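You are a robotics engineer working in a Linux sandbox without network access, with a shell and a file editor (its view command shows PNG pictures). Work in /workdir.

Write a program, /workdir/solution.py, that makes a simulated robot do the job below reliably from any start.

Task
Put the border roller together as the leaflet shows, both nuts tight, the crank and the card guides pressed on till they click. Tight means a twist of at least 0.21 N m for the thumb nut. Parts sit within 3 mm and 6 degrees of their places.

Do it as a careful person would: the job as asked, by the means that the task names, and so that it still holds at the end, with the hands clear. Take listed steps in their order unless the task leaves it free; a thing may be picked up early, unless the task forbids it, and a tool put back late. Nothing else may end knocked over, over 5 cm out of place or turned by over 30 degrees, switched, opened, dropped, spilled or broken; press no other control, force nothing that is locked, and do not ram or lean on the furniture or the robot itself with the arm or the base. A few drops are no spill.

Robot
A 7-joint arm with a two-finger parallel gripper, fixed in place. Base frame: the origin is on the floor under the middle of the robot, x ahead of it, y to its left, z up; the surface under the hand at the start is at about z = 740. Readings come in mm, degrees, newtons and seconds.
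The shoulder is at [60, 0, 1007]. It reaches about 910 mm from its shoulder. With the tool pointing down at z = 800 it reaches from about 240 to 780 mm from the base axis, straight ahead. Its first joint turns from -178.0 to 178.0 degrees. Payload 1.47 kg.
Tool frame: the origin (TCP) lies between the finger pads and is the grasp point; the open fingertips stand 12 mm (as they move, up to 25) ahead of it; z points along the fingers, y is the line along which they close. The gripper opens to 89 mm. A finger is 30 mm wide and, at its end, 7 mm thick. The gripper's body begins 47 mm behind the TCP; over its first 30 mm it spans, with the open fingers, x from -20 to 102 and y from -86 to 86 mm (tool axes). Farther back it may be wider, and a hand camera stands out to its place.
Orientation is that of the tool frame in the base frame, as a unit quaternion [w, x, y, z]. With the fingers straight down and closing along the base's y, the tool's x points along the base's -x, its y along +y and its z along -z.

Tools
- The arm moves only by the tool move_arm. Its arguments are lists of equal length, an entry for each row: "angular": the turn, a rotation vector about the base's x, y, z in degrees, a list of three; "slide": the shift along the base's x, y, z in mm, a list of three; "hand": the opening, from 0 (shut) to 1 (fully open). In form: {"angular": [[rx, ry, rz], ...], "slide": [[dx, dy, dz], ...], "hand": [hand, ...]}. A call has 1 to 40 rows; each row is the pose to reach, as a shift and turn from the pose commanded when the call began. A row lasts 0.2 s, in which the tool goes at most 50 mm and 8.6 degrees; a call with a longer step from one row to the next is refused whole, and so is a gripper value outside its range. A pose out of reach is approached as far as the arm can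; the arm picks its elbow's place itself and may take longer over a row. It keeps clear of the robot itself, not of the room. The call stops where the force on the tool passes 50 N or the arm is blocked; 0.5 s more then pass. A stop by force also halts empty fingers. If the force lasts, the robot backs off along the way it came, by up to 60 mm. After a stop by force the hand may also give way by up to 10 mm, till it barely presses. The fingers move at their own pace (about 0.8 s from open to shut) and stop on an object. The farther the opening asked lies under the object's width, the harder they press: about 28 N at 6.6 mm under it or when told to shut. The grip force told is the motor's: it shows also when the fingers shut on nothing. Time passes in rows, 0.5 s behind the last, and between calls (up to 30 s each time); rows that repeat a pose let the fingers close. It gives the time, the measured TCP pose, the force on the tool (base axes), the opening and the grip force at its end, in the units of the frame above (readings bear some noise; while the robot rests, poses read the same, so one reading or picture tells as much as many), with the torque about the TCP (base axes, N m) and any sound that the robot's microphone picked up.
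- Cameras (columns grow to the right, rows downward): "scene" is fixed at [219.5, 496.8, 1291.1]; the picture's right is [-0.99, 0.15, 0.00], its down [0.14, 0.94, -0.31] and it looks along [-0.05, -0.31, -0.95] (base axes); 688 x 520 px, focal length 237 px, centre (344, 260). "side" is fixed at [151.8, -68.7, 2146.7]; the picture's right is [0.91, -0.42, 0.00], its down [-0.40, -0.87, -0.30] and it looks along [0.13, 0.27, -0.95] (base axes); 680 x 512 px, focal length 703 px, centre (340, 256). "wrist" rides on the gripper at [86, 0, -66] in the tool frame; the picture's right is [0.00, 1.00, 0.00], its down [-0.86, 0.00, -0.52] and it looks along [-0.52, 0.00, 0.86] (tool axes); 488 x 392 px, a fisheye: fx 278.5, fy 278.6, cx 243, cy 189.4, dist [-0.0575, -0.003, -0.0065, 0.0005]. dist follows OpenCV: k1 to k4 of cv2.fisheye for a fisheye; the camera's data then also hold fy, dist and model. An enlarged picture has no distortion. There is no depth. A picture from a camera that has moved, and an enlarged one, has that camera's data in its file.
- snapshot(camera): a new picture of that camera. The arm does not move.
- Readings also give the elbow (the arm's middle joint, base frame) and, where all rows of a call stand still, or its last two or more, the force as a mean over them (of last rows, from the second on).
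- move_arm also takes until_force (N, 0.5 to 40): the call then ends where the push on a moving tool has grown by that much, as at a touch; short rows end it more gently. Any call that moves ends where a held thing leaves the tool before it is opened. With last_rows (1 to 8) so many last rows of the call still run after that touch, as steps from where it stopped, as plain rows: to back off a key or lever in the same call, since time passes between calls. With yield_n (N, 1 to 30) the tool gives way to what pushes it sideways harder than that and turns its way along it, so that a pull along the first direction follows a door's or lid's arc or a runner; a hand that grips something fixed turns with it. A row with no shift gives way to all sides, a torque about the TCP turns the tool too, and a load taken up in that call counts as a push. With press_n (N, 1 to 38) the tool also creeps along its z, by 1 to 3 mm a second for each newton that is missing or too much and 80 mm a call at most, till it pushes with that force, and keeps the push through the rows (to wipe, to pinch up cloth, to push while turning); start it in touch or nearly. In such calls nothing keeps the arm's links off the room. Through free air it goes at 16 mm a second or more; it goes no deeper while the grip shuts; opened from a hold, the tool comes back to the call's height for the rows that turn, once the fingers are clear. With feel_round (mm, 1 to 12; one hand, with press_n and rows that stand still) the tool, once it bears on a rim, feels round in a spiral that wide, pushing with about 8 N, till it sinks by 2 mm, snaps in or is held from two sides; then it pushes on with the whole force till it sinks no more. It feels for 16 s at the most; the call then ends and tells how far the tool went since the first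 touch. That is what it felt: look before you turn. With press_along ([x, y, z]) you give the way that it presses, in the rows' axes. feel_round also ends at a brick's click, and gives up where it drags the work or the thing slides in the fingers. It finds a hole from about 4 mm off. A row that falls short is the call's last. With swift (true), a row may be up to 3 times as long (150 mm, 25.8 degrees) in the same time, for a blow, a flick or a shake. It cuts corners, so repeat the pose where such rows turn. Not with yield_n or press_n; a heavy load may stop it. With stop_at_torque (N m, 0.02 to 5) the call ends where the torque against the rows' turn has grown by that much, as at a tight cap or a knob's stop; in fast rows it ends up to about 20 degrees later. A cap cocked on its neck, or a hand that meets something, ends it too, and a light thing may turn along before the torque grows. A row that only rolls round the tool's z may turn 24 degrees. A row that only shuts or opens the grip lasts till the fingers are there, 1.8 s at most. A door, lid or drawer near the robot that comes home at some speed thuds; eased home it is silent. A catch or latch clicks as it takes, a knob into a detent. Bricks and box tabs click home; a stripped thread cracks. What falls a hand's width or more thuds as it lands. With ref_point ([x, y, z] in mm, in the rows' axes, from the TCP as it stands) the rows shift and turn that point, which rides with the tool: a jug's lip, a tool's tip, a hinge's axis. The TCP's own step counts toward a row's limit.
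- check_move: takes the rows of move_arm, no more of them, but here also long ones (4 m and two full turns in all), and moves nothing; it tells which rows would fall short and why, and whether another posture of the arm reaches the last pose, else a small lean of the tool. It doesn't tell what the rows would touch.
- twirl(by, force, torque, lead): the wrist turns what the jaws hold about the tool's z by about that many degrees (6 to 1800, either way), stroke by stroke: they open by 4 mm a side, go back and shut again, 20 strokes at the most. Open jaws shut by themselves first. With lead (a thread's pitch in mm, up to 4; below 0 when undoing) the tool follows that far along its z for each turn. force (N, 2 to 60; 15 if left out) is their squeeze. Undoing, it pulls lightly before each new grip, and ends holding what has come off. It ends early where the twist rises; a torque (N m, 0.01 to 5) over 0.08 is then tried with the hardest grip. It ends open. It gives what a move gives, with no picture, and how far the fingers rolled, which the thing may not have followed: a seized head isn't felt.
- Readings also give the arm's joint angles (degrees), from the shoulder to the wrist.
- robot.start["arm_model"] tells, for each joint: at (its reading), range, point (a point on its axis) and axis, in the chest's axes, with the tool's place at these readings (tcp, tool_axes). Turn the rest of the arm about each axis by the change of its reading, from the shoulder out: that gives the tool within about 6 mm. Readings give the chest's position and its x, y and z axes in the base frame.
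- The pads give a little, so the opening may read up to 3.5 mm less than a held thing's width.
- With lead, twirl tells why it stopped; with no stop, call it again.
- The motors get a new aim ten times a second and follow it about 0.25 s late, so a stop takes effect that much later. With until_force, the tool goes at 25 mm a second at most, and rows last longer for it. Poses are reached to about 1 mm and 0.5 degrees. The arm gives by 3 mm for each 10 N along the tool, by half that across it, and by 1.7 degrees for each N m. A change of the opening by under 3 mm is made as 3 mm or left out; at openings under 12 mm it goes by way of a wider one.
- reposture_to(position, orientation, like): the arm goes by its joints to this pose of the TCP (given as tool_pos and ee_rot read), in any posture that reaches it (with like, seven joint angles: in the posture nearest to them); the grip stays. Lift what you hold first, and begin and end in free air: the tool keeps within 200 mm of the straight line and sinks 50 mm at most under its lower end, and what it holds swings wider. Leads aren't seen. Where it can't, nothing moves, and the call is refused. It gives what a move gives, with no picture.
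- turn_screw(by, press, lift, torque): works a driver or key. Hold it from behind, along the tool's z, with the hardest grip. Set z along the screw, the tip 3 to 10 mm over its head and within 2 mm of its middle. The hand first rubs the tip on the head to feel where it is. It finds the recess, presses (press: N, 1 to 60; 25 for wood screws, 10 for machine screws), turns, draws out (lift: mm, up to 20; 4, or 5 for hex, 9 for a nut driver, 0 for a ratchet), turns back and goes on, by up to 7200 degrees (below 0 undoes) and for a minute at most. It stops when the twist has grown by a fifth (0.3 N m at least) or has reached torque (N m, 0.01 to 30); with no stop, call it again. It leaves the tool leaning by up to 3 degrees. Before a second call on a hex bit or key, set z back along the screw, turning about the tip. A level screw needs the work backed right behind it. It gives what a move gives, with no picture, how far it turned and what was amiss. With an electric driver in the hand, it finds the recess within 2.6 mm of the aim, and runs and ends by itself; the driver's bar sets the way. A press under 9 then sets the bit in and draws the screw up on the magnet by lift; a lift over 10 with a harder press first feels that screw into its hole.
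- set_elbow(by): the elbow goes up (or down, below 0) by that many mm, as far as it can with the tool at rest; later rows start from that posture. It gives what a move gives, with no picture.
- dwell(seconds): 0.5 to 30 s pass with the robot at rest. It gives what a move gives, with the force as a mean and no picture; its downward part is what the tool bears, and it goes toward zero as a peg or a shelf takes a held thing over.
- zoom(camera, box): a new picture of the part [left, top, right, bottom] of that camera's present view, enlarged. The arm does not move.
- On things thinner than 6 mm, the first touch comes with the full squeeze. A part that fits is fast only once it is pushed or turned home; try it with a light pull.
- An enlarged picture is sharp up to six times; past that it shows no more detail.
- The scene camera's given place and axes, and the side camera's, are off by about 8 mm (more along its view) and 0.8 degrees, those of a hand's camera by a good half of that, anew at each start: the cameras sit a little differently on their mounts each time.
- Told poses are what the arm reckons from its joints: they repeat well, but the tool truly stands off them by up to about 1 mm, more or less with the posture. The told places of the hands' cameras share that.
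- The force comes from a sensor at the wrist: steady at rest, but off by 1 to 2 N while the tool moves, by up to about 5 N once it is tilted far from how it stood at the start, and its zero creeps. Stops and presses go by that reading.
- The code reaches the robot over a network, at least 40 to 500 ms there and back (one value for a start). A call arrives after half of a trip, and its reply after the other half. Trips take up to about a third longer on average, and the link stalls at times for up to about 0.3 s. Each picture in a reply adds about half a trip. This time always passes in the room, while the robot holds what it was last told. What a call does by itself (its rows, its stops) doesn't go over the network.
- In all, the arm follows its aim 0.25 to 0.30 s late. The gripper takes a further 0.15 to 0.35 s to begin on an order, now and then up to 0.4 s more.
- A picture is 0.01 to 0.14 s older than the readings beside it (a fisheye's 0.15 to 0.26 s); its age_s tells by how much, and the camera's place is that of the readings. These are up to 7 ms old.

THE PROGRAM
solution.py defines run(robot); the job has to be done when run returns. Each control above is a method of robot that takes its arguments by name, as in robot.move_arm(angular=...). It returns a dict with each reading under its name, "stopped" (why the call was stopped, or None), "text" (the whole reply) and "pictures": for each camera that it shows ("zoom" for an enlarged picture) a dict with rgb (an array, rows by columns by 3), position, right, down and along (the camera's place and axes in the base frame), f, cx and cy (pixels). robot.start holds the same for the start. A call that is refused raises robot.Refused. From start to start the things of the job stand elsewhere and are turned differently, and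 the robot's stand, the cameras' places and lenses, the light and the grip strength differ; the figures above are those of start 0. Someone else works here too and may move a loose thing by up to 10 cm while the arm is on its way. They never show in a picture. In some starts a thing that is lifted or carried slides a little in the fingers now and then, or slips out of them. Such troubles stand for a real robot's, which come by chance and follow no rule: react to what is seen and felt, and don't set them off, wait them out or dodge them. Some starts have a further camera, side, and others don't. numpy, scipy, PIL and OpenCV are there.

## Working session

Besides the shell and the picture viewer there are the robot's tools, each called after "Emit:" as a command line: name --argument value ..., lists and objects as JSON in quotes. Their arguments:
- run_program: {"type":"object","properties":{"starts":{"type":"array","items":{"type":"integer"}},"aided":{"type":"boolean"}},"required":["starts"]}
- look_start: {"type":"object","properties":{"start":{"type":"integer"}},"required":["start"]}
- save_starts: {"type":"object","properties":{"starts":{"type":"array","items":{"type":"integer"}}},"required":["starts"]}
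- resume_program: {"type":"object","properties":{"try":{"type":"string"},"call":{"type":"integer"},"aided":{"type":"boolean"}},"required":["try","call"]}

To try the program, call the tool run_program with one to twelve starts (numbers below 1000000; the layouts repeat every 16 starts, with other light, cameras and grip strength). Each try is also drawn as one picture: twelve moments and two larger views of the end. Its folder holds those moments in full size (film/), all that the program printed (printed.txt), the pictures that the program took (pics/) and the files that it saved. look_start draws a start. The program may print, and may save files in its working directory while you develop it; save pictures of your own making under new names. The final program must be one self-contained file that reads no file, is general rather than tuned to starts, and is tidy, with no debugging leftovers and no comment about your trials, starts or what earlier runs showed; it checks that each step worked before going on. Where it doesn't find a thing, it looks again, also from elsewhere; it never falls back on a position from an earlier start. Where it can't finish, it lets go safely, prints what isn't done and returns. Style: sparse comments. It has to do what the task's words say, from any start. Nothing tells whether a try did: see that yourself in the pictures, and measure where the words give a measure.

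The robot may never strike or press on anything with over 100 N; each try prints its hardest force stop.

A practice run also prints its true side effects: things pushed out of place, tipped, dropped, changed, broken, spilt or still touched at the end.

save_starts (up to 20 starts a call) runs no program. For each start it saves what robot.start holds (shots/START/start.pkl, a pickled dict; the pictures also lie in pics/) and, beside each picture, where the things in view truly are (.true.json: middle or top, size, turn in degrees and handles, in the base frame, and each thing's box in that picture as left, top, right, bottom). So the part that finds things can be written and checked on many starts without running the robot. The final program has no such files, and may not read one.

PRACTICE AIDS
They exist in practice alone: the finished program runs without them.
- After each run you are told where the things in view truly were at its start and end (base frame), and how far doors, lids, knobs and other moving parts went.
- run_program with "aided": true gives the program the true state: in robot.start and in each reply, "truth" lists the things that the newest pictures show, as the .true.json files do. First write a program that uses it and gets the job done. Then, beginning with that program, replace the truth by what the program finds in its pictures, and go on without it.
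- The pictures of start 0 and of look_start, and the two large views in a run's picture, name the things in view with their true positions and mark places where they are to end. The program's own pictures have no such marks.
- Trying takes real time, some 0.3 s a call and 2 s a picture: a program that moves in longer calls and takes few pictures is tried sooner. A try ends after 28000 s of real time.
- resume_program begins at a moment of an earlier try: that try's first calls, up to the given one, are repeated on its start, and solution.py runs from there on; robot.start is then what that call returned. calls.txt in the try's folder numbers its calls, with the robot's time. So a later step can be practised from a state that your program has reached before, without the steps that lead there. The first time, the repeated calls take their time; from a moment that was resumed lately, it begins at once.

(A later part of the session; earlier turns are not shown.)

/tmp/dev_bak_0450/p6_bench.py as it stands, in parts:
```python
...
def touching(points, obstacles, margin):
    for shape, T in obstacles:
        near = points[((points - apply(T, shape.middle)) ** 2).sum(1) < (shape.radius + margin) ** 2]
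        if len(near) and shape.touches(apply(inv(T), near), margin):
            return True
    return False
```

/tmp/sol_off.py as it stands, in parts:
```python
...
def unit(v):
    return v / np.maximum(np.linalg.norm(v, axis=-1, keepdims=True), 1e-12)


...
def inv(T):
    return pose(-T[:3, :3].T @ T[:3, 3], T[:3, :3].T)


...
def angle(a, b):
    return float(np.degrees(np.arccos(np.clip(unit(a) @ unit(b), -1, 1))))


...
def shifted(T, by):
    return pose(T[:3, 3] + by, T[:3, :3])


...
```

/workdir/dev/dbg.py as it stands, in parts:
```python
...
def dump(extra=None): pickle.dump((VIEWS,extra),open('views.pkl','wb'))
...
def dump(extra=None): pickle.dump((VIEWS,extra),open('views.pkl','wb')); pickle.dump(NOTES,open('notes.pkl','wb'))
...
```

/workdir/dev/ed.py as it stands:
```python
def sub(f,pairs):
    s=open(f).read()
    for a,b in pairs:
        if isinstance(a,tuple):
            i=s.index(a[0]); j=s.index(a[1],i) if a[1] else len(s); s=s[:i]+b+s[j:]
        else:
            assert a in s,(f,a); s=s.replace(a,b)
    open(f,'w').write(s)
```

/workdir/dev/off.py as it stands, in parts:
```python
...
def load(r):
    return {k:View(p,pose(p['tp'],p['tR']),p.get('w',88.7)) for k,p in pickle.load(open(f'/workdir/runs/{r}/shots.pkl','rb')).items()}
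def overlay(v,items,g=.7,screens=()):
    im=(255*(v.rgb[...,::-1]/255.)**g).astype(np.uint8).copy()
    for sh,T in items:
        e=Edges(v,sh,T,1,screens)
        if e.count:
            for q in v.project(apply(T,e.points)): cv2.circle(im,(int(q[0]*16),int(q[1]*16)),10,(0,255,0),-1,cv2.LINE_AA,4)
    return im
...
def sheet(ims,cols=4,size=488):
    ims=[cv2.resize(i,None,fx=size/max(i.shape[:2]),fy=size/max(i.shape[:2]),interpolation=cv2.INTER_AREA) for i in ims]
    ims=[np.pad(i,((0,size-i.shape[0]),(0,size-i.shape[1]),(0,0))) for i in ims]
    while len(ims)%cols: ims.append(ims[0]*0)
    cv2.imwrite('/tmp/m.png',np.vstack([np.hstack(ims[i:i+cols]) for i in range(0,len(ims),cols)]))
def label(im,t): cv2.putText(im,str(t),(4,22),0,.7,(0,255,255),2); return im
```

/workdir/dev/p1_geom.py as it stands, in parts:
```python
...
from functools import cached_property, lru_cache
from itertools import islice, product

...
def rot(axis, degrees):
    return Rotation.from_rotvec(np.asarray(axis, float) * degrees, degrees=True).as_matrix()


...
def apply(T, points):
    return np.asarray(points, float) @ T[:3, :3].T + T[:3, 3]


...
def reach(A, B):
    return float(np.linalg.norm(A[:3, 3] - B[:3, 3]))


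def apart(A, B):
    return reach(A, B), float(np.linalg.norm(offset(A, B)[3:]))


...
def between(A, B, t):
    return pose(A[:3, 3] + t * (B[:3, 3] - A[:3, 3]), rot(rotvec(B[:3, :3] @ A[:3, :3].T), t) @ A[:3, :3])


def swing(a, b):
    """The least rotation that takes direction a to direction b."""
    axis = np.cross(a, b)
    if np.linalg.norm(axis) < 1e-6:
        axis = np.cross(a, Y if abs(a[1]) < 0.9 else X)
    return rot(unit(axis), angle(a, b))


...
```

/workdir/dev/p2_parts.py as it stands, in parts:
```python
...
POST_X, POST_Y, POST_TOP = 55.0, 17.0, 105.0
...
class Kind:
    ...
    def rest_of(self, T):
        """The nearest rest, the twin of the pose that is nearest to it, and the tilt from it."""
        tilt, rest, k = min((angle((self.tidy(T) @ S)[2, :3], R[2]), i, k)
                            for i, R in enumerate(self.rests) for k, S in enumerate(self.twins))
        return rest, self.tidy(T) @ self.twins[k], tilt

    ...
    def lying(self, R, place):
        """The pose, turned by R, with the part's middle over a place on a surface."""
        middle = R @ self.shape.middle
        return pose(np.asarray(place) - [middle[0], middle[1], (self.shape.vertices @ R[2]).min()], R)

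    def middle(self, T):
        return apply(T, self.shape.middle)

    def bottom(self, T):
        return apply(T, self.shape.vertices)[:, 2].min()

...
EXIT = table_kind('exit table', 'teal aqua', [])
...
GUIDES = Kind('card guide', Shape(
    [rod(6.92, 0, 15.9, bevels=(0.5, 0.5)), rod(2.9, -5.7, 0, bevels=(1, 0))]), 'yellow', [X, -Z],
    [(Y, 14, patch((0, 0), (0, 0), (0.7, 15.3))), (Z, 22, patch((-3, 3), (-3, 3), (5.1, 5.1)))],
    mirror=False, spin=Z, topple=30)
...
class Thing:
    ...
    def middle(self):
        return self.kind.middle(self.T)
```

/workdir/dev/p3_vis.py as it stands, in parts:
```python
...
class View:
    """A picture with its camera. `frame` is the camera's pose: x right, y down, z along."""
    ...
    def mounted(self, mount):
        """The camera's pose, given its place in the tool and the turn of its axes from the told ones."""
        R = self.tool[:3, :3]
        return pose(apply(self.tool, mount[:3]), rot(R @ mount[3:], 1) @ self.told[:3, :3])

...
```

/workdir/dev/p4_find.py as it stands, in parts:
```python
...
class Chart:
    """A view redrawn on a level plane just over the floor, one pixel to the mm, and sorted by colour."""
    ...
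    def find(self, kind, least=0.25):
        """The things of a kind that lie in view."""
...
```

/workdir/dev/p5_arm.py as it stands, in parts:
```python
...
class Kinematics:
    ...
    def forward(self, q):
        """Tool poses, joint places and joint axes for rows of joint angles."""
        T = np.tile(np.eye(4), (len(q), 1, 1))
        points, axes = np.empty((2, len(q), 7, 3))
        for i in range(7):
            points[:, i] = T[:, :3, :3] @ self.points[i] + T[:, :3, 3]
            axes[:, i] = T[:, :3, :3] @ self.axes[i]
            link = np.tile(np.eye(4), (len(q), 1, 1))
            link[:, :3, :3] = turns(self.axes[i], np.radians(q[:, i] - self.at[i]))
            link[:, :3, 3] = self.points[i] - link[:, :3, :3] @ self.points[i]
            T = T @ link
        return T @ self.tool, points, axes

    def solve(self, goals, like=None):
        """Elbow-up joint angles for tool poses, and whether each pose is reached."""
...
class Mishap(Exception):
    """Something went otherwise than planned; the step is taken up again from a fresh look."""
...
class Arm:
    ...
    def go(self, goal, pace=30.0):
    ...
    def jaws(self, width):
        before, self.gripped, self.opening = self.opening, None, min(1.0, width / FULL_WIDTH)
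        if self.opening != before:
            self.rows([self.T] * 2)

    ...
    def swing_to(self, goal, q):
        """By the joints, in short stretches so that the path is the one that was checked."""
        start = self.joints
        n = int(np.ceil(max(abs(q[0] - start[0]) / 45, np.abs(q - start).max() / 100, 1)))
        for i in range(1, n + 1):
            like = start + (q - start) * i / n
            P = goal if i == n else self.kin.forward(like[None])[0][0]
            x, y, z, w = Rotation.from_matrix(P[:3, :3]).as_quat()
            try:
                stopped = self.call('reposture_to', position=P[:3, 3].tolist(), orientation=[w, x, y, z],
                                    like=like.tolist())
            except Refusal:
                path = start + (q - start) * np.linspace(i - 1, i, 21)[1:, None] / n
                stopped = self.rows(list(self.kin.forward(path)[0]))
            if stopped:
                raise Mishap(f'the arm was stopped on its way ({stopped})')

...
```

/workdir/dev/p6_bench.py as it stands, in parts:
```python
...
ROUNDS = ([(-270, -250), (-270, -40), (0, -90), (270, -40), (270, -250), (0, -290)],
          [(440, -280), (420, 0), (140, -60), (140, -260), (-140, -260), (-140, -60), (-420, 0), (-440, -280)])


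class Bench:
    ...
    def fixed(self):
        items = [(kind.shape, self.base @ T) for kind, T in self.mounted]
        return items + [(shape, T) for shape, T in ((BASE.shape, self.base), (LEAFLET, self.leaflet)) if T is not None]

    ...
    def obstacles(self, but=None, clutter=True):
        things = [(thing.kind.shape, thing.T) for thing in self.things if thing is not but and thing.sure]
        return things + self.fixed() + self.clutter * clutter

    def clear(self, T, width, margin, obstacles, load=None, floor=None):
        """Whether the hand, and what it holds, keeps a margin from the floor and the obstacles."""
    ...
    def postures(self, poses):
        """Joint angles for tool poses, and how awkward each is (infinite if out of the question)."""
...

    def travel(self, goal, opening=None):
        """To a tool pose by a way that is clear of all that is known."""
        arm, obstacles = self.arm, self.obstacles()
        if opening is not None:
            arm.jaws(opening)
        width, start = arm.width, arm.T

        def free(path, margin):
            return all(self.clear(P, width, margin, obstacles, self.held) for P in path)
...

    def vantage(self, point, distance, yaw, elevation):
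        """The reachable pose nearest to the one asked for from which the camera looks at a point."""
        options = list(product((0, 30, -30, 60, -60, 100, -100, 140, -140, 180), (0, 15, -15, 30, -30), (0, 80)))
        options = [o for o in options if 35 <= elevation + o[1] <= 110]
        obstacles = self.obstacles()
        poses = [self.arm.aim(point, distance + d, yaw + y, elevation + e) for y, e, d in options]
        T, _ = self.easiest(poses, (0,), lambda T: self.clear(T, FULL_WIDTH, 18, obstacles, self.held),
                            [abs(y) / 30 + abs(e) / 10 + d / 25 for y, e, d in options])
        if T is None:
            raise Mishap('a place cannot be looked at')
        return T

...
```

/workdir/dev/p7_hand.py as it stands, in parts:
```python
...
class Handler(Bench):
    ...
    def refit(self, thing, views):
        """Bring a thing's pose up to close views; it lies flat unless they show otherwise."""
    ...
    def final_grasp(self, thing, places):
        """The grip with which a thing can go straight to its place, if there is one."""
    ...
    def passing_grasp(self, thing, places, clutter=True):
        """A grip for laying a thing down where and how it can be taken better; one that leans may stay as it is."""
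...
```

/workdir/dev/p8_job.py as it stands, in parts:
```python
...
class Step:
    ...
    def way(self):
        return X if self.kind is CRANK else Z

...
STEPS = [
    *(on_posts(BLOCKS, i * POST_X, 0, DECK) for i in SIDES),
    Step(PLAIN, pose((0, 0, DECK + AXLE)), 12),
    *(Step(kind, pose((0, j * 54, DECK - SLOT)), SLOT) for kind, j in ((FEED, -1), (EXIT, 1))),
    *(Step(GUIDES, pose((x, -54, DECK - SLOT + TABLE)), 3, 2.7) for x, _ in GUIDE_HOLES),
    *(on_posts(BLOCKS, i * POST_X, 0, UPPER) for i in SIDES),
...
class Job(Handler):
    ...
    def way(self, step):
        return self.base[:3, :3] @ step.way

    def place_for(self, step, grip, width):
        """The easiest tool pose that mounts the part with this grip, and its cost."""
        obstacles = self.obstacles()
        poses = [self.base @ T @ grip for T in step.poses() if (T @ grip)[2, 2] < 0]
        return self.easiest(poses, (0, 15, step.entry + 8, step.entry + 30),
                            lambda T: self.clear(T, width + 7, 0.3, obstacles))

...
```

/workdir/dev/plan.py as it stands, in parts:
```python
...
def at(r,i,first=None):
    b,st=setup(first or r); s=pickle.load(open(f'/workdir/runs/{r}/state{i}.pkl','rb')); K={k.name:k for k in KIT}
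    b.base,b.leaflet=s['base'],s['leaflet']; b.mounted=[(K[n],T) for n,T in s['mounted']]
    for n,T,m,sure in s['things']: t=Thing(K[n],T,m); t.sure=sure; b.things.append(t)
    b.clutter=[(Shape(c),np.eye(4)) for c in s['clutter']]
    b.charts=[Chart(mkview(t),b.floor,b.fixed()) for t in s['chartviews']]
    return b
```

Emit:
run_program --starts '[143]' --aided false

```text
start 143: the program ran to its end; ended at 1543 s after 718 calls; force stops 0; side effects: none; picture: runs/036_start143/film.png
truly, at the start (base frame, mm): roller base middle [513.0, 298.0, 798.0], turned -80.0 degrees; bearing block middle [593.0, 540.0, 759.0], turned -116.0 degrees; bearing block middle [307.0, 516.0, 759.0], turned 31.0 degrees; bearing block middle [187.0, 550.0, 758.0], turned 161.0 degrees; bearing block middle [366.0, 635.0, 759.0], turned -59.0 degrees; pressure pad middle [703.0, 329.0, 750.0], turned -60.0 degrees; pressure pad middle [656.0, -11.0, 750.0], turned -176.0 degrees; plain roller middle [689.0, 144.0, 766.0], turned 42.0 degrees; dotted roller middle [739.0, 179.0, 766.0], turned 42.0 degrees; feed table middle [436.0, 477.0, 766.0], turned 102.0 degrees; exit table middle [236.0, 689.0, 760.0], turned -144.0 degrees; top bridge middle [462.0, 580.0, 752.0], turned -48.0 degrees; card guide middle [654.0, 340.0, 753.0], turned 172.0 degrees; card guide middle [396.0, 385.0, 753.0], turned 17.0 degrees; thumb nut middle [814.0, 84.0, 755.0], turned 78.0 degrees; thumb nut middle [749.0, 42.0, 755.0], turned 54.0 degrees
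truly, at the end (base frame, mm): roller base middle [514.0, 298.0, 798.0], turned -80.0 degrees; bearing block middle [504.0, 353.0, 804.0], turned 100.0 degrees; bearing block middle [504.0, 353.0, 777.0], turned -80.0 degrees; bearing block middle [524.0, 244.0, 804.0], turned -80.0 degrees; bearing block middle [523.0, 245.0, 777.0], turned 100.0 degrees; pressure pad middle [504.0, 353.0, 821.0], turned 100.0 degrees; pressure pad middle [524.0, 244.0, 821.0], turned -80.0 degrees; plain roller middle [514.0, 299.0, 785.0], turned -170.0 degrees; dotted roller middle [515.0, 291.0, 811.0], turned 10.0 degrees; feed table middle [461.0, 289.0, 777.0], turned 100.0 degrees; exit table middle [567.0, 308.0, 777.0], turned 101.0 degrees; top bridge middle [514.0, 298.0, 831.0], turned 100.0 degrees; card guide middle [465.0, 265.0, 803.0], turned 29.0 degrees; card guide middle [456.0, 313.0, 803.0], turned 173.0 degrees; thumb nut middle [487.0, 349.0, 846.0], turned 92.0 degrees; thumb nut middle [540.0, 247.0, 846.0], turned 143.0 degrees
With the bearing block: the part slipped out of the fingers.
DONE
```

```bash
cd /workdir/runs; sed -n '/STEP 4 /,/STEP 5 /p' 036_start143/log.txt | cut -c1-220; head -4 036_start143/log.txt | cut -c1-400; diff <(cut -d' ' -f1,4 035_start143/calls.txt) <(cut -d' ' -f1,4 036_start143/calls.txt) | head -5; sed -n '176,182p' 036_start143/calls.txt
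```

```text
STEP 4 exit table 195 82
   200 examine exit table [0.86, 0.86] (3, 0.0002614973626556758) [236.42 688.33 759.83]
   205 take False lean 65 0.83 [-0.16  0.09  0.    0.    0.    0.01] [236.34 688.17 759.82]
   210 gripped 36.0 [ 0.12 -0.11 -0.56 -0.05  0.2   0.16]
   216 held [-0.04 -0.71 -0.11 -0.   -0.35  0.25] 0.52 0.32 [-2.1   0.    6.28 -0.15 -3.5   0.36]
   219 laid -0.5
   225 examine exit table [0.61, 0.62] (1, 0.00031543787853819045) [568.47 165.86 786.57]
   231 take False lean 20 0.8 [-0.02  0.05  0.1   0.26 -0.    0.03] [568.4  165.77 786.56]
   235 gripped 44.0 [-0.34  0.06 -0.17  0.09  0.08 -0.16]
   242 held [-0.52  0.58  0.09  0.01  0.08 -0.26] 1.0 0.55 [-0.6  -0.06  4.32 -0.14  6.45  0.03]
   245 laid 0.68
   254 examine exit table [0.95, 0.96, 0.96] (0, 0.00012797494534562973) [570.03 165.4  765.83]
   257 take True lean 0 1.0 [-0.37  0.19  0.    0.   -0.    0.  ] [570.04 164.98 765.83]
   262 gripped 44.0 [-0.35 -0.36 -1.05 -0.06 -0.1  -0.24]
   269 held [-0.17 -0.4   0.54 -0.01  0.03  0.47] 0.94 0.91 [-0.43 -0.31  0.82 -0.19 -0.15  0.51]
   270 base 0.57 [-0.34 -1.14  0.01 -0.    0.    0.12]
   273 hover 0 [ 0.65  0.24  0.    0.09 -0.05 -0.03]
   274 seat 0.96 [-0.2  0.2  1. ] []
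   277 sits None 1.0 0.98 [-0.53  0.66  0.73] 0.21
STEP 5 card guide 277 98
   26 cal [0.84, 0.82, 0.92, 0.87, 0.91, 0.77] [ 80.53  -1.45 -62.85  -0.02  -0.    -0.06] [513.22 297.72 745.57] 0.12
   49 cal [0.85, 0.83, 0.92, 0.87, 0.92, 0.77, 0.0, 0.0, 0.87, 0.0, 1.0, 0.77] [ 80.33  -1.22 -63.15  -0.01   0.06   0.02] [513.22 297.73 745.74] 0.1
   49 cal [ 80.33  -1.22 -63.15  -0.01   0.06   0.02] [513.2  297.71 745.82] -79.75 40.87
   49 beari: 0.79/0 0.78/0 0.76/0 0.45/0 | press: 0.77/0 0.67/0 | top b: 0.96/0 | feed : 0.67/0 | exit : 0.68/3 | plain: 0.70/0 | dotte: 0.63/0 | thumb: 0.91/0 0.83/0 0.27/1 | card : 0.83/0 0.76/0 | crank: 0.91/0
55c55
< 55 reposture_to
---
> 55 zoom
57c57
176 353.6 s reposture_to
177 354.8 s move_arm
178 354.9 s zoom
179 356.4 s move_arm
180 358.4 s move_arm
181 359.7 s move_arm
182 361.9 s move_arm
```

```bash
cd /workdir && cat > solution.py <<'EOF'
def run(robot):
    print(robot.start['text'])
    robot.snapshot(camera='wrist')
    robot.snapshot(camera='scene')
EOF
```

```text
(no output)
```

Emit:
resume_program --try "035_start143" --call 279 --aided false

```text
start 143: the program ran to its end; ended at 510 s after 2 calls; force stops 0; side effects: press exit table on the floor; picture: runs/037_start143/film.png
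truly, at the start (base frame, mm): roller base middle [513.0, 298.0, 798.0], turned -80.0 degrees; bearing block middle [593.0, 540.0, 759.0], turned -116.0 degrees; bearing block middle [307.0, 516.0, 759.0], turned 31.0 degrees; bearing block middle [187.0, 550.0, 758.0], turned 161.0 degrees; bearing block middle [366.0, 635.0, 759.0], turned -59.0 degrees; pressure pad middle [703.0, 329.0, 750.0], turned -60.0 degrees; pressure pad middle [656.0, -11.0, 750.0], turned -176.0 degrees; plain roller middle [689.0, 144.0, 766.0], turned 42.0 degrees; dotted roller middle [739.0, 179.0, 766.0], turned 42.0 degrees; feed table middle [436.0, 477.0, 766.0], turned 102.0 degrees; exit table middle [236.0, 689.0, 760.0], turned -144.0 degrees; top bridge middle [462.0, 580.0, 752.0], turned -48.0 degrees; card guide middle [654.0, 340.0, 753.0], turned 172.0 degrees; card guide middle [396.0, 385.0, 753.0], turned 17.0 degrees; thumb nut middle [814.0, 84.0, 755.0], turned 78.0 degrees; thumb nut middle [749.0, 42.0, 755.0], turned 54.0 degrees
truly, at the end (base frame, mm): roller base middle [513.0, 298.0, 798.0], turned -80.0 degrees; bearing block middle [504.0, 352.0, 777.0], turned -80.0 degrees; bearing block middle [524.0, 244.0, 777.0], turned 100.0 degrees; bearing block middle [186.0, 550.0, 757.0], turned 160.0 degrees; bearing block middle [366.0, 635.0, 759.0], turned -59.0 degrees; pressure pad middle [703.0, 329.0, 750.0], turned -60.0 degrees; pressure pad middle [656.0, -11.0, 750.0], turned -176.0 degrees; plain roller middle [514.0, 298.0, 785.0], turned 10.0 degrees; dotted roller middle [739.0, 178.0, 766.0], turned 42.0 degrees; feed table middle [460.0, 289.0, 777.0], turned 100.0 degrees; exit table middle [404.0, 306.0, 20.0], turned 33.0 degrees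; top bridge middle [462.0, 580.0, 752.0], turned -48.0 degrees; card guide middle [654.0, 339.0, 753.0], turned -94.0 degrees; card guide middle [396.0, 384.0, 753.0], turned -78.0 degrees; thumb nut middle [814.0, 84.0, 755.0], turned 78.0 degrees; thumb nut middle [749.0, 42.0, 755.0], turned 54.0 degrees
time: 509.8
tool_pos: [313.8, 409.7, 918.8]
ee_rot: [-0.228, 0.769, 0.442, 0.401]
contact_force: [0.1, 0.0, 0.3]
moment: [-0.03, 0.04, -0.03]
width: 38.8
grip_force: 0.1
joint angles: [54.4, 0.6, 2.0, 161.2, -4.2, -36.7, 1.3]
elbow: [91.1, 46.2, 1298.8]
joints allow a turn about the tool's z of: [170.0, -170.0]
chest position: [-0.1, 0.0, 1007.1]
chest axes: [[1.0, 0.0, 0.0], [0.0, 1.0, 0.0], [0.0, 0.0, 1.0]]
```

Emit:
resume_program --try "035_start143" --call 277 --aided false

```text
start 143: the program ran to its end; ended at 505 s after 2 calls; force stops 0; side effects: press exit table on the floor; picture: runs/038_start143/film.png
truly, at the start (base frame, mm): roller base middle [513.0, 298.0, 798.0], turned -80.0 degrees; bearing block middle [593.0, 540.0, 759.0], turned -116.0 degrees; bearing block middle [307.0, 516.0, 759.0], turned 31.0 degrees; bearing block middle [187.0, 550.0, 758.0], turned 161.0 degrees; bearing block middle [366.0, 635.0, 759.0], turned -59.0 degrees; pressure pad middle [703.0, 329.0, 750.0], turned -60.0 degrees; pressure pad middle [656.0, -11.0, 750.0], turned -176.0 degrees; plain roller middle [689.0, 144.0, 766.0], turned 42.0 degrees; dotted roller middle [739.0, 179.0, 766.0], turned 42.0 degrees; feed table middle [436.0, 477.0, 766.0], turned 102.0 degrees; exit table middle [236.0, 689.0, 760.0], turned -144.0 degrees; top bridge middle [462.0, 580.0, 752.0], turned -48.0 degrees; card guide middle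 [654.0, 340.0, 753.0], turned 172.0 degrees; card guide middle [396.0, 385.0, 753.0], turned 17.0 degrees; thumb nut middle [814.0, 84.0, 755.0], turned 78.0 degrees; thumb nut middle [749.0, 42.0, 755.0], turned 54.0 degrees
truly, at the end (base frame, mm): roller base middle [513.0, 298.0, 798.0], turned -80.0 degrees; bearing block middle [504.0, 352.0, 777.0], turned -80.0 degrees; bearing block middle [524.0, 244.0, 777.0], turned 100.0 degrees; bearing block middle [186.0, 550.0, 757.0], turned 160.0 degrees; bearing block middle [366.0, 635.0, 759.0], turned -59.0 degrees; pressure pad middle [703.0, 329.0, 750.0], turned -60.0 degrees; pressure pad middle [656.0, -11.0, 750.0], turned -176.0 degrees; plain roller middle [514.0, 298.0, 785.0], turned 10.0 degrees; dotted roller middle [739.0, 178.0, 766.0], turned 42.0 degrees; feed table middle [460.0, 289.0, 777.0], turned 100.0 degrees; exit table middle [342.0, 195.0, 47.0], turned 13.0 degrees; top bridge middle [462.0, 580.0, 752.0], turned -48.0 degrees; card guide middle [654.0, 339.0, 753.0], turned -94.0 degrees; card guide middle [396.0, 384.0, 753.0], turned -78.0 degrees; thumb nut middle [814.0, 84.0, 755.0], turned 78.0 degrees; thumb nut middle [749.0, 42.0, 755.0], turned 54.0 degrees
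time: 505.1
tool_pos: [314.0, 409.7, 861.9]
ee_rot: [-0.228, 0.769, 0.442, 0.401]
contact_force: [-0.3, 0.1, 0.2]
moment: [-0.03, 0.0, -0.07]
width: 28.8
grip_force: 1.3
joint angles: [55.3, 15.3, 1.5, 159.5, -2.6, -49.7, -0.5]
elbow: [132.1, 106.2, 1275.8]
joints allow a turn about the tool's z of: [290.0, -210.0]
chest position: [-0.1, 0.0, 1007.1]
chest axes: [[1.0, 0.0, 0.0], [0.0, 1.0, 0.0], [0.0, 0.0, 1.0]]
stopped in row 6: the held thing left the tool; the commanded pose is now the measured one
```

```bash
ls /workdir/runs/038_start143/pics
```

```text
317_wrist.json
317_wrist.png
318_scene.json
318_scene.png
```

```bash
cd /workdir/dev && cat /tmp/v.py off.py plan.py; OMP_NUM_THREADS=1 python3 - <<'EOF'
import pickle,numpy as np
np.set_printoptions(suppress=True,precision=1,linewidth=160)
s=pickle.load(open('/workdir/runs/036_start143/state4.pkl','rb'))
L=s['leaflet']; print(L)
for p in [(330,440,746),(568,165,746),(60,0,746),(513,298,746),(186,550,746),(656,-11,746)]:
    print(p,(np.linalg.inv(L)@[*p,1])[:2])
print(pickle.load(open('/workdir/runs/036_start143/start.pkl','rb'))['arm_model']['range'])
EOF
```

```text
import sys; sys.path.insert(0,'/workdir/dev')
from off import *
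ims=[]
for a in sys.argv[1:]:
    r,ns=a.split(':'); V,_=views(r); N=pickle.load(open(f'/workdir/runs/{r}/notes.pkl','rb')); K={k.name:k for k in [*KIT,BASE]}
    for n in map(int,ns.split(',')):
        n=max(k for k in V if k<=n)
        ims.append(label(overlay(V[n],[(K[name].shape,T) for name,ns,T,tag in N if n in ns]),n))
sheet(ims,min(4,len(ims)),380)
import pickle,sys,time,glob,json
src=''.join(open(f).read()+'\n\n' for f in sorted(glob.glob('/workdir/dev/p[0-9]_*.py')))
open('/tmp/sol_off.py','w').write(src); sys.path.insert(0,'/tmp')
from sol_off import *
np.set_printoptions(suppress=True,linewidth=170,precision=2)
def load(r):
    return {k:View(p,pose(p['tp'],p['tR']),p.get('w',88.7)) for k,p in pickle.load(open(f'/workdir/runs/{r}/shots.pkl','rb')).items()}
def overlay(v,items,g=.7,screens=()):
    im=(255*(v.rgb[...,::-1]/255.)**g).astype(np.uint8).copy()
    for sh,T in items:
        e=Edges(v,sh,T,1,screens)
        if e.count:
            for q in v.project(apply(T,e.points)): cv2.circle(im,(int(q[0]*16),int(q[1]*16)),10,(0,255,0),-1,cv2.LINE_AA,4)
    return im
def P(x,y,yaw,z=746): return pose([x,y,z],rot(Z,yaw))
M0=np.array([86,0,-65.5,0,0,0.])
class Lazy(dict):
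    def __getitem__(s,n):
        n,rgb,f,c,dist,frame,told,tool,w=dict.__getitem__(s,n)
        v=View(dict(rgb=rgb if rgb.ndim==3 else cv2.imdecode(rgb,1),f=f[0],fy=f[1],cx=c[0],cy=c[1],position=told[:3,3],right=told[:3,0],down=told[:3,1],along=told[:3,2]),tool,w)
        v.c,v.dist,v.frame,v.n=c,dist,frame,n; return v
def views(r):
    V,extra=pickle.load(open(f'/workdir/runs/{r}/views.pkl','rb'))
    return Lazy({t[0]:t for t in V}),extra
def sheet(ims,cols=4,size=488):
    ims=[cv2.resize(i,None,fx=size/max(i.shape[:2]),fy=size/max(i.shape[:2]),interpolation=cv2.INTER_AREA) for i in ims]
    ims=[np.pad(i,((0,size-i.shape[0]),(0,size-i.shape[1]),(0,0))) for i in ims]
    while len(ims)%cols: ims.append(ims[0]*0)
    cv2.imwrite('/tmp/m.png',np.vstack([np.hstack(ims[i:i+cols]) for i in range(0,len(ims),cols)]))
def label(im,t): cv2.putText(im,str(t),(4,22),0,.7,(0,255,255),2); return im
import sys; sys.path.insert(0,'/workdir/dev')
from bench import *
import sol_off
sol_off.log=lambda *a:None
def job(r):
    b,st=setup(r); s=pickle.load(open(f'/workdir/runs/{r}/state0.pkl','rb')); K={k.name:k for k in KIT}
    for n,T,m,sure in s['things']: t=Thing(K[n],T,m); t.sure=sure; b.things.append(t)
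    for c in b.charts: b.note_clutter(c)
    return b
def chain(b,th,places):
    out=''
    for _ in range(7):
        if b.final_grasp(th,places): return out+'F'
        g=b.passing_grasp(th,places)
        if g is None:
            p=b.way_out(th)
            if p is None or out.count('n')>=3: return out+'X'
            th.T=shifted(th.T,p[1]); out+='n'; continue
        th.T=g.to@inv(g.tool)@th.T; k=th.kind
        if k.topple and len(out.replace('n',''))==0: r,T=0,(th.T if k is GUIDES else k.rest_of(th.T)[1]); th.T=k.lying(swing(T[:3,:3]@k.rests[0][2],Z)@T[:3,:3],[*th.middle[:2],b.floor])
        out+=str(th.kind.rest_of(th.T)[0])
    return out+'L'
def one(a):
    r,seed=a; cv2.setNumThreads(1)
    b=job(r); rng=np.random.default_rng(seed); out=r+': '
    for kind in KIT:
        step=next(s for s in STEPS if s.kind is kind)
        places=[b.place_for(step,*g)[1] for g in kind.grips]
        for rest in range(len(kind.rests)):
            while True:
                T=kind.lying(rot(Z,rng.uniform(0,360))@kind.rests[rest],apply(b.leaflet,[rng.uniform(-340,340),rng.uniform(-380,-10),0]))
                if not touching(apply(T,kind.shape.skin),b.obstacles(),6): break
            th=Thing(kind,T,1); b.things.append(th); t=time.time()
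            p=th.middle; c=chain(b,th,places); b.things.remove(th); t=time.time()-t
            out+=f' {kind.name[:3]}{rest}:{c}'+(f'({t:.0f}s)' if t>6 else '')+(f'@{p[:2].round()}r{np.linalg.norm(p[:2]-[60,0]):.0f}' if c[-1]!='F' else '')
    return out
if __name__=='__main__':
    with Pool(2) as p:
        for o in p.imap(one,[(r,i) for i,r in enumerate(sys.argv[1:])]): print(o,flush=True)
def at(r,i,first=None):
    b,st=setup(first or r); s=pickle.load(open(f'/workdir/runs/{r}/state{i}.pkl','rb')); K={k.name:k for k in KIT}
    b.base,b.leaflet=s['base'],s['leaflet']; b.mounted=[(K[n],T) for n,T in s['mounted']]
    for n,T,m,sure in s['things']: t=Thing(K[n],T,m); t.sure=sure; b.things.append(t)
    b.clutter=[(Shape(c),np.eye(4)) for c in s['clutter']]
    b.charts=[Chart(mkview(t),b.floor,b.fixed()) for t in s['chartviews']]
    return b
[[  0.7   0.7   0.  697.2]
 [ -0.7   0.7   0.  471.3]
 [  0.    0.    1.  745.8]
 [  0.    0.    0.    1. ]]
(330, 440, 746) [-224.  -292.7]
(568, 165, 746) [ 139.6 -301.8]
(60, 0, 746) [ -80.3 -788.5]
(513, 298, 746) [   4.2 -252.9]
(186, 550, 746) [-402.3 -325.2]
(656, -11, 746) [ 329.  -355.1]
[[-175.0, 175.0], [-116.0, 118.0], [-175.0, 175.0], [-3.0, 181.0], [-175.0, 175.0], [-95.0, 178.0], [-175.0, 175.0]]
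```

```bash
cd /workdir/dev && cat bench.py | head -60; cat > /tmp/r1.py <<'EOF'
import sys; sys.path.insert(0,'/workdir/dev')
from plan import *
b=at('036_start143',4)
b.things=[t for t in b.things if t.kind is not EXIT]
def pic(n):
    d=json.load(open(f'/workdir/runs/035_start143/pics/{n}_zoom.json')); d['rgb']=cv2.imread(f'/workdir/runs/035_start143/pics/{n}_zoom.png')[...,::-1].copy()
    v=View(d); tool=v.told@inv(b.arm.camera); v=View(d,tool,88.7); v.frame=v.mounted(b.arm.mount); return v
V={n:pic(n) for n in (235,242,248,303,308)}
ims=[]
for n in (235,242,248,303):
    v=V[n]; f=Chart(v,b.floor,b.fixed()).find(EXIT)
    for th in f:
        b.things.append(th); b.things.remove(th)
        T,s=b.refit(th,[v]); print(n,round(th.merit,2),s,EXIT.rest_of(T)[::2],EXIT.middle(T))
        ims.append(label(overlay(v,[(EXIT.shape,T)]),n))
sheet(ims,4,380)
pickle.dump(T,open('/tmp/T143.pkl','wb'))
EOF
OMP_NUM_THREADS=1 python3 /tmp/r1.py
```

```text
import sys; sys.path.insert(0,'/workdir/dev')
from off import *
from multiprocessing import Pool
import os
def mkview(t):
    n,rgb,f,c,dist,frame,told,tool,w=t
    v=View(dict(rgb=rgb if rgb.ndim==3 else cv2.imdecode(rgb,1),f=f[0],fy=f[1],cx=c[0],cy=c[1],position=told[:3,3],right=told[:3,0],down=told[:3,1],along=told[:3,2]),tool,w)
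    v.c,v.dist,v.frame,v.n=c,dist,frame,n; return v
def truth_of(r):
    s=int(r.split('start')[1])%16
    return pickle.load(open(f'/workdir/dev/truth.pkl','rb'))[s]
def setup(r):
    s=pickle.load(open(f'/workdir/runs/{r}/state0.pkl','rb')); st=pickle.load(open(f'/workdir/runs/{r}/start.pkl','rb'))
    class R: start=st; Refused=Exception
    b=Job(R()); b.floor,b.base,b.leaflet,b.arm.mount=s['floor'],s['base'],s['leaflet'],s['mount']
    b.charts=[Chart(mkview(t),b.floor,b.fixed()) for t in s['chartviews']]
    return b,st
def one(r):
    cv2.setNumThreads(1)
    b,st=setup(r); t=time.time(); b.take_stock([th for c in b.charts for th in b.detect(c)])
    tr=st.get('truth') or truth_of(r); out=r[4:]+' %.0fs '%(time.time()-t); miss=[]; used=set()
    for k in KIT:
        out+='|'+k.name[:3]
        for x in [x for x in tr if x['name']==k.name]:
            c=[th for th in b.things if th.kind is k and np.linalg.norm(th.middle-x['centre'])<9]
            if c: out+=' %02.0f%s'%(c[0].merit*100,'r%d'%k.rest_of(c[0].T)[0] if k.rest_of(c[0].T)[0] else ''); used.add(id(c[0]))
            else: out+=' --'
            if not c or c[0].merit<0.45: miss.append((r,k.name,x['centre']))
        f=[th.merit for th in b.things if th.kind is k and id(th) not in used and (th.merit>0.38 or k is CRANK)]
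        if f: out+=' F'+','.join('%02.0f'%(m*100) for m in f)
    return out,miss
def maskpic(c):
    im=np.zeros_like(c.rgb,dtype=np.uint8)
    for k,col in dict(mat=(90,90,90),wood=(40,80,130),purple=(200,0,200),red=(0,0,255),teal=(200,200,0),yellow=(0,255,255),white=(255,255,255),black=(255,0,0),dotted=(0,255,0)).items(): im[c.masks[k]>0]=col
    return im
if __name__=='__main__':
    with Pool(2) as p: res=p.map(one,sys.argv[1:])
    miss=[]
    for o,m in res: print(o); miss+=m
    ims=[]
    for r,name,p in miss[:24]:
        b,_=setup(r); p=np.array(p,float)
        def sc(c):
            q=c.cells(p).astype(int); w=np.pad(c.seen,400)[q[1]+360:q[1]+440,q[0]+360:q[0]+440] if (q>-300).all() else np.zeros(1)
            return w.sum()
        c=max(b.charts,key=sc); q=c.cells(p).astype(int).clip(-300,1000); h=75
        cut=lambda im: np.pad(im,((500,500),(500,500),(0,0)))[q[1]+500-h:q[1]+500+h,q[0]+500-h:q[0]+500+h]
        a=cut((255*(c.rgb[...,::-1]/255)**.7).astype(np.uint8)).copy(); cv2.putText(a,r.split('start')[1]+name[:4],(2,12),0,.45,(0,255,255),1)
        ims+=[a,cut(maskpic(c))]
    if ims: sheet(ims,10,150)
235 0.49 0.5596026490066225 (1, 0.0005671595904886609) [325.23 433.99 786.57]
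242 0.31 0.4084967320261438 (1, 0.0004917032085207848) [326.25 435.42 786.57]
248 0.49 0.5974025974025974 (1, 0.0005603494073989552) [325.55 433.87 786.57]
303 0.49 0.5784313725490197 (1, 0.0006660403075068602) [325.7  433.7  786.57]
```

View /tmp/m.png

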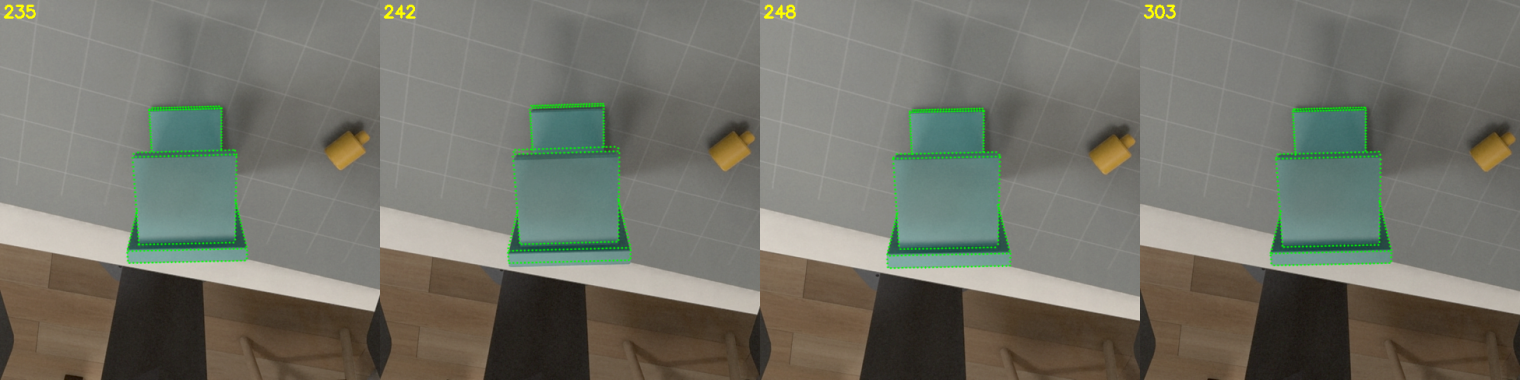

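```bash
cd /workdir/dev && cat > /tmp/r2.py <<'EOF'
import sys; sys.path.insert(0,'/workdir/dev')
from plan import *
b=at('036_start143',4)
b.things=[t for t in b.things if t.kind is not EXIT]
th=Thing(EXIT,pickle.load(open('/tmp/T143.pkl','rb')),1); b.things.append(th)
step=STEPS[4]; places=[b.place_for(step,*g)[1] for g in EXIT.grips]
g=b.passing_grasp(th,places); print(g.tool,g.to,angle(g.tool[:3,2],-Z),angle(g.to[:3,2],-Z),sep='\n')
b.things.remove(th); b.held=Thing(EXIT,inv(g.tool)@th.T)
start,goal=shifted(g.tool,36*Z),shifted(g.to,45*Z); obstacles=b.obstacles(); arm=b.arm
q0=b.postures([start])[0][0]; print(q0,b.postures([goal]))
def free(path, margin): return [b.clear(P, 44, margin, obstacles, b.held) for P in path]
def via(T, height, radius):
    out = (T[:3, 3] - arm.kin.shoulder) * [1, 1, 0]
    inward = np.clip(np.linalg.norm(out), 300, radius) - np.linalg.norm(out)
    return shifted(T, unit(out) * inward + Z * max(0, b.floor + height - T[2, 3]))
for height, radius in ((0, 900), (110, 700), (160, 680), (160, 560), (220, 500), (300, 440)):
    A, B = (via(T, height, radius) if height else T for T in (start, goal))
    ((qa,), reached), ((qb,), cost) = arm.kin.solve([A], q0), b.postures([B])
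    n = int(np.abs((qb - qa) * [3, 3, 2, 2, 1, 1, 1]).max() / 8) + 2
    path=arm.kin.forward(np.linspace(qa, qb, n))[0]
    print(height,radius,reached,cost,qa.round(),qb.round(),''.join('.' if f else 'X' for f in free(path,15)),path[:,2,3].min().round())
EOF
OMP_NUM_THREADS=1 python3 /tmp/r2.py
```

```text
[[  0.29   0.86   0.41 312.86]
 [  0.49  -0.5    0.71 411.67]
 [  0.82   0.    -0.57 797.05]
 [  0.     0.     0.     1.  ]]
[[  0.89   0.    -0.46 576.72]
 [  0.    -1.     0.   165.87]
 [ -0.46   0.    -0.89 792.45]
 [  0.     0.     0.     1.  ]]
55.1336137359294
27.519113820476317
[ 57.01  23.33  -0.04 157.39  -2.79 -55.87  -0.02] (array([[14.7 , 44.96,  0.  , 72.11,  6.74, 89.67, 13.06]]), array([0.]))
0 900 [ True] [0.] [ 57.  23.  -0. 157.  -3. -56.  -0.] [15. 45.  0. 72.  7. 90. 13.] .XXXXXXXXXXXXXXXXXXXX.. 746.0
110 700 [ True] [0.] [ 57.  17.  -0. 159.  -3. -51.   0.] [15. 44.  0. 71.  7. 92. 13.] ...X.XXXXXXXXXXXXXXXX... 774.0
160 680 [ True] [0.] [ 57.   4.  -0. 161.  -4. -40.   1.] [15. 42.  0. 66.  7. 99. 14.] .......XXXXXXXXXXXXXXX... 841.0
160 560 [ True] [0.] [ 57.   4.  -0. 161.  -4. -40.   1.] [15. 42.  0. 66.  7. 99. 14.] .......XXXXXXXXXXXXXXX... 841.0
220 500 [ True] [0.] [ 55. -10.  -0. 160.  -8. -26.   5.] [ 14.  30.   0.  76.   7. 101.  14.] ........XXX...XX....... 916.0
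300 440 [ True] [0.] [ 61. -34.  -4. 163.  -3.  -4.  -0.] [ 14.  16.   0.  83.   7. 108.  14.] ...................... 1017.0
```

```bash
cd /workdir/dev && cat > /tmp/e4.py <<'EOF'
from ed import sub
sub('p6_bench.py', [
(("    def travel(self, goal, opening=None):", "    def vantage("), '''    def route(self, start, joints, goal, width):
        """A way that is clear of all that is known: poses, each with joint angles if the arm is to swing there."""
        kin, obstacles = self.arm.kin, self.obstacles()

        def free(path, margin):
            return all(self.clear(P, width, margin, obstacles, self.held) for P in path)

        def straight(A, B):
            far, turned = apart(A, B)
            n = int(max(far / 12, turned / 4)) + 1
            return free([between(A, B, i / n) for i in range(1, n)], 2)

        def swings(qa, qb):
            n = int(np.abs((qb - qa) * [3, 3, 2, 2, 1, 1, 1]).max() / 8) + 2
            return free(kin.forward(np.linspace(qa, qb, n))[0], 15)

        def via(T, height, radius):
            out = (T[:3, 3] - kin.shoulder) * [1, 1, 0]
            inward = np.clip(np.linalg.norm(out), 300, radius) - np.linalg.norm(out)
            return shifted(T, unit(out) * inward + Z * max(0, self.floor + height - T[2, 3]))

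        q, cost = self.postures([goal])
        if not np.isfinite(cost[0]):
            raise Mishap('a pose is out of reach')
        if np.abs(q[0] - joints).max() < 25 and straight(start, goal):
            return [(goal, None)]
        for levels, arched in product(LEVELS, (False, True)):
            for height, radius in levels:
                A, B = (via(T, height, radius) if height else T for T in (start, goal))
                ((qa,), reached), ((qb,), cost) = kin.solve([A], joints), self.postures([B])
                if not (np.isfinite(cost[0]) and (reached[0] or not height) and straight(start, A) and straight(B, goal)):
                    continue
                stops = [(B, qb)]
                if arched:
                    M = kin.forward([(qa + qb) / 2])[0][0]
                    M = shifted(M, Z * max(0, max(A[2, 3], B[2, 3]) + 30 - M[2, 3]))
                    (qm,), reached = kin.solve([M], (qa + qb) / 2)
                    if not reached[0]:
                        continue
                    stops.insert(0, (M, qm))
                if all(swings(*pair) for pair in pairwise([qa] + [q for _, q in stops])):
                    return [(A, None)] * (reach(A, start) > 1) + stops + [(goal, None)]
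        raise Mishap('there is no free way')

    def travel(self, goal, opening=None):
        arm = self.arm
        if opening is not None:
            arm.jaws(opening)
        for T, joints in self.route(arm.T, arm.joints, goal, arm.width):
            if joints is None:
                arm.go(T)
            else:
                arm.swing_to(T, joints)

'''),
("""(-420, 0), (-440, -280)])
""", """(-420, 0), (-440, -280)])
LEVELS = ([(0, 900), (110, 700), (160, 680)], [(160, 560), (220, 620), (220, 500), (300, 440)])
"""),
])
sub('p1_geom.py', [("from itertools import islice, product", "from itertools import islice, pairwise, product")])
sub('p5_arm.py', [
("""        T = np.tile(np.eye(4), (len(q), 1, 1))
        points, axes = np.empty""", """        q, T = np.asarray(q), np.tile(np.eye(4), (len(q), 1, 1))
        points, axes = np.empty"""),
("self.kin.forward(like[None])", "self.kin.forward([like])"),
])
EOF
PYTHONPATH=. python3 /tmp/e4.py; cat > routes.py <<'EOF'
import sys; sys.path.insert(0,'/workdir/dev')
from plan import *
def desc(b,start,goal,width):
    q0=b.postures([start])[0][0]
    try: R=b.route(start,q0,goal,width)
    except Mishap as e: return 'NOWAY',0,0
    path=[start]; q=q0
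    for T,j in R:
        if j is None: path.append(T); q=b.arm.kin.solve([T],q)[0][0]
        else: path+=list(b.arm.kin.forward(np.linspace(q,j,15))[0]); q=j
    mids=np.array([b.held.kind.middle(T@b.held.T) for T in path]); loc=apply(inv(b.leaflet),mids)
    out=loc[:,1].min()-min(loc[0,1],loc[-1,1])
    return ('a' if sum(j is not None for _,j in R)>1 else '')+'%d'%(loc[:,2].max()),loc[:,1].min(),out
def walk(b,th,step):
    kind=th.kind; places=[b.place_for(step,*g)[1] for g in kind.grips]; out=[]
    for _ in range(6):
        g=b.final_grasp(th,places) or b.passing_grasp(th,places)
        if g is None: return out+['X']
        b.things.remove(th); b.held=Thing(kind,inv(g.tool)@th.T)
        if g.to is None:
            tool,_=b.place_for(step,inv(b.held.T),g.width)
            if tool is None: goal=None
            else:
                hover=shifted(tool,(step.entry+8)*b.way(step)); goal=shifted(hover,max(0,b.floor+POST_TOP+8-kind.bottom(hover@b.held.T))*Z)
        else: goal=shifted(g.to,45*Z)
        d,y,o=desc(b,shifted(g.tool,36*Z),goal,g.width) if goal is not None else ('BAD',0,0)
        b.held=None; b.things.append(th)
        s=d+('(y%d,%d)'%(y,o) if y<-340 and o<-10 else '')
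        if g.to is None: return out+[s]
        th.T=g.to@inv(g.tool)@th.T; k=kind
        if k.topple and not out: T=(th.T if k is GUIDES else k.rest_of(th.T)[1]); th.T=k.lying(swing(T[:3,:3]@k.rests[0][2],Z)@T[:3,:3],[*th.middle[:2],b.floor])
        out.append(s+'@%d'%apply(inv(b.leaflet),th.middle)[1])
    return out+['L']
def one(a):
    r,seed,mode=a; cv2.setNumThreads(1); out=r[4:]+':'; rng=np.random.default_rng(seed)
    b=at(r,0)
    for step in STEPS:
        kind=step.kind; c=[t for t in b.things if t.kind is kind and t.sure]
        if c:
            th=max(c,key=lambda t:t.merit)
            if mode=='r' and len(kind.rests)>1:
                b.things.remove(th); rest=rng.integers(1,len(kind.rests))
                while True:
                    th.T=kind.lying(rot(Z,rng.uniform(0,360))@kind.rests[rest],apply(b.leaflet,[rng.uniform(-320,320),rng.uniform(-350,-30),0]))
                    if not touching(apply(th.T,kind.shape.skin),b.obstacles(),6): break
                b.things.append(th)
            if mode!='r' or len(kind.rests)>1: out+=' '+kind.name[:2]+'='+','.join(walk(b,th,step))
            b.things.remove(th)
        b.mounted.append((kind,step.place))
    return out
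if __name__=='__main__':
    with Pool(2) as p:
        for o in p.imap(one,[(r,i,sys.argv[1]) for i,r in enumerate(sys.argv[2:])]): print(o,flush=True)
EOF
nproc; time OMP_NUM_THREADS=1 python3 routes.py n $(cd ../runs; ls -d 034_* 036_* 033_start12[789] | head -16)
```

```text
2
start127: be=92@-300,97(y-343,-43)@-300,193 be=195 pl=145 fe=a163 ex=85@-300,149@-300,a163 ca=51@-340,123 ca=56@-339,123 be=93@-320,125 be=192 do=149 pr=144 pr=141 to=148 th=139@-340,137 th=143 cr=a77@-320,145
start128: be=210 be=194 pl=142 fe=a163 ex=133 ca=90@-219,141 ca=52@-219,a154 be=198 be=191 do=144 pr=140 pr=139 to=162 th=88@-259,142 th=137 cr=122
start129: be=191 be=192 pl=141 fe=133 ex=133 ca=51@-199,141 ca=94@-199,a154 be=199 be=193 do=143 pr=140 pr=152 to=150 th=137 th=138 cr=122
start124: be=211 be=191 pl=143 fe=133 ex=185 ca=144@-140,123 ca=98@-140,123 be=202 be=191 do=145 pr=164 pr=154 to=142 th=140 th=156 cr=178
start126: be=a168@-59,a166@-280,191 be=200 pl=144 fe=a163 ex=134 ca=X ca=52@-280,141 be=192 do=142 pr=150 pr=151 to=154 th=138 th=99@-140,136 cr=122
start132: be=92@-320,97(y-384,-64)@-319,193 be=193 pl=142 fe=84@-99,190 ex=133 ca=123 ca=147@-339,123 be=191 be=194 do=145 pr=90@-320,140 pr=139 to=146 th=88@-340,136 th=148@-340,93(y-383,-43)@-339,138 cr=143@-299,153
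start133: be=191 be=192 pl=142 fe=189 ex=133 ca=51@-200,141 ca=52@-200,a155 be=197 be=53@-160,97@-220,191 do=145 pr=139 pr=148 to=141 th=141 th=137 cr=122
start134: be=151@-100,146@-300,204 be=191 pl=145 fe=a163 ex=133 ca=88@-280,123 ca=90@-280,123 be=192 be=198 do=126 pr=167 pr=145 to=146 th=176 th=136 cr=122
start135: be=201 be=192 pl=148 fe=a163 ex=133 ca=141 ca=89@-339,123 be=192 be=195 do=127 pr=178 pr=139 to=148 th=162 th=139 cr=122
start136: be=a91@-200,146@-200,191 be=199 pl=143 fe=133 ex=136 ca=123 ca=51@-200,a153 be=204 be=142@-200,NOWAY@-200,192 do=147 pr=139 pr=147 to=142 th=54@-200,136 th=137 cr=94@-200,147
start137: be=193 be=153@-200,191 pl=142 fe=133 ex=133 ca=97@-240,141 ca=145@-180,a169 be=198 be=192 do=144 pr=146 pr=141 to=141 th=151 th=136 cr=122
start138: be=155@-280,147@-319,192 be=96@-279,192 pl=142 fe=a163 ex=133 ca=142@-320,141 ca=54@-320,141 be=193 be=191 do=143 pr=145 pr=141@-280,140 to=51@-239,140 th=59@-340,136 th=137 cr=122
start139: be=192 be=192 pl=144 fe=a163 ex=192 ca=139@-280,a154 ca=91@-280,a154 be=193 be=197 do=147 pr=139 pr=54@-300,140 to=148 th=139 th=137 cr=169
start141: be=195 be=195 pl=144 fe=132@-180,186 ex=133 ca=141 ca=90@-80,141 be=196 be=90@-140,147@-120,193 do=148 pr=49@-139,142 pr=148 to=150 th=162 th=137 cr=122
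start142: be=193 be=200 pl=144 fe=a163 ex=134 ca=X ca=147@-100,a154 be=191 be=194 do=142 pr=150 pr=151 to=154 th=138 th=X cr=122
start143: be=191 be=195 pl=145 fe=a163 ex=85@-300,149@-300,a163 ca=144 ca=55@-340,141 be=57@-320,125 be=192 do=149 pr=144 pr=141 to=148 th=89@-340,137 th=143 cr=a165@-300,145
real	3m18.697s
user	6m6.656s
sys	0m0.583s
```

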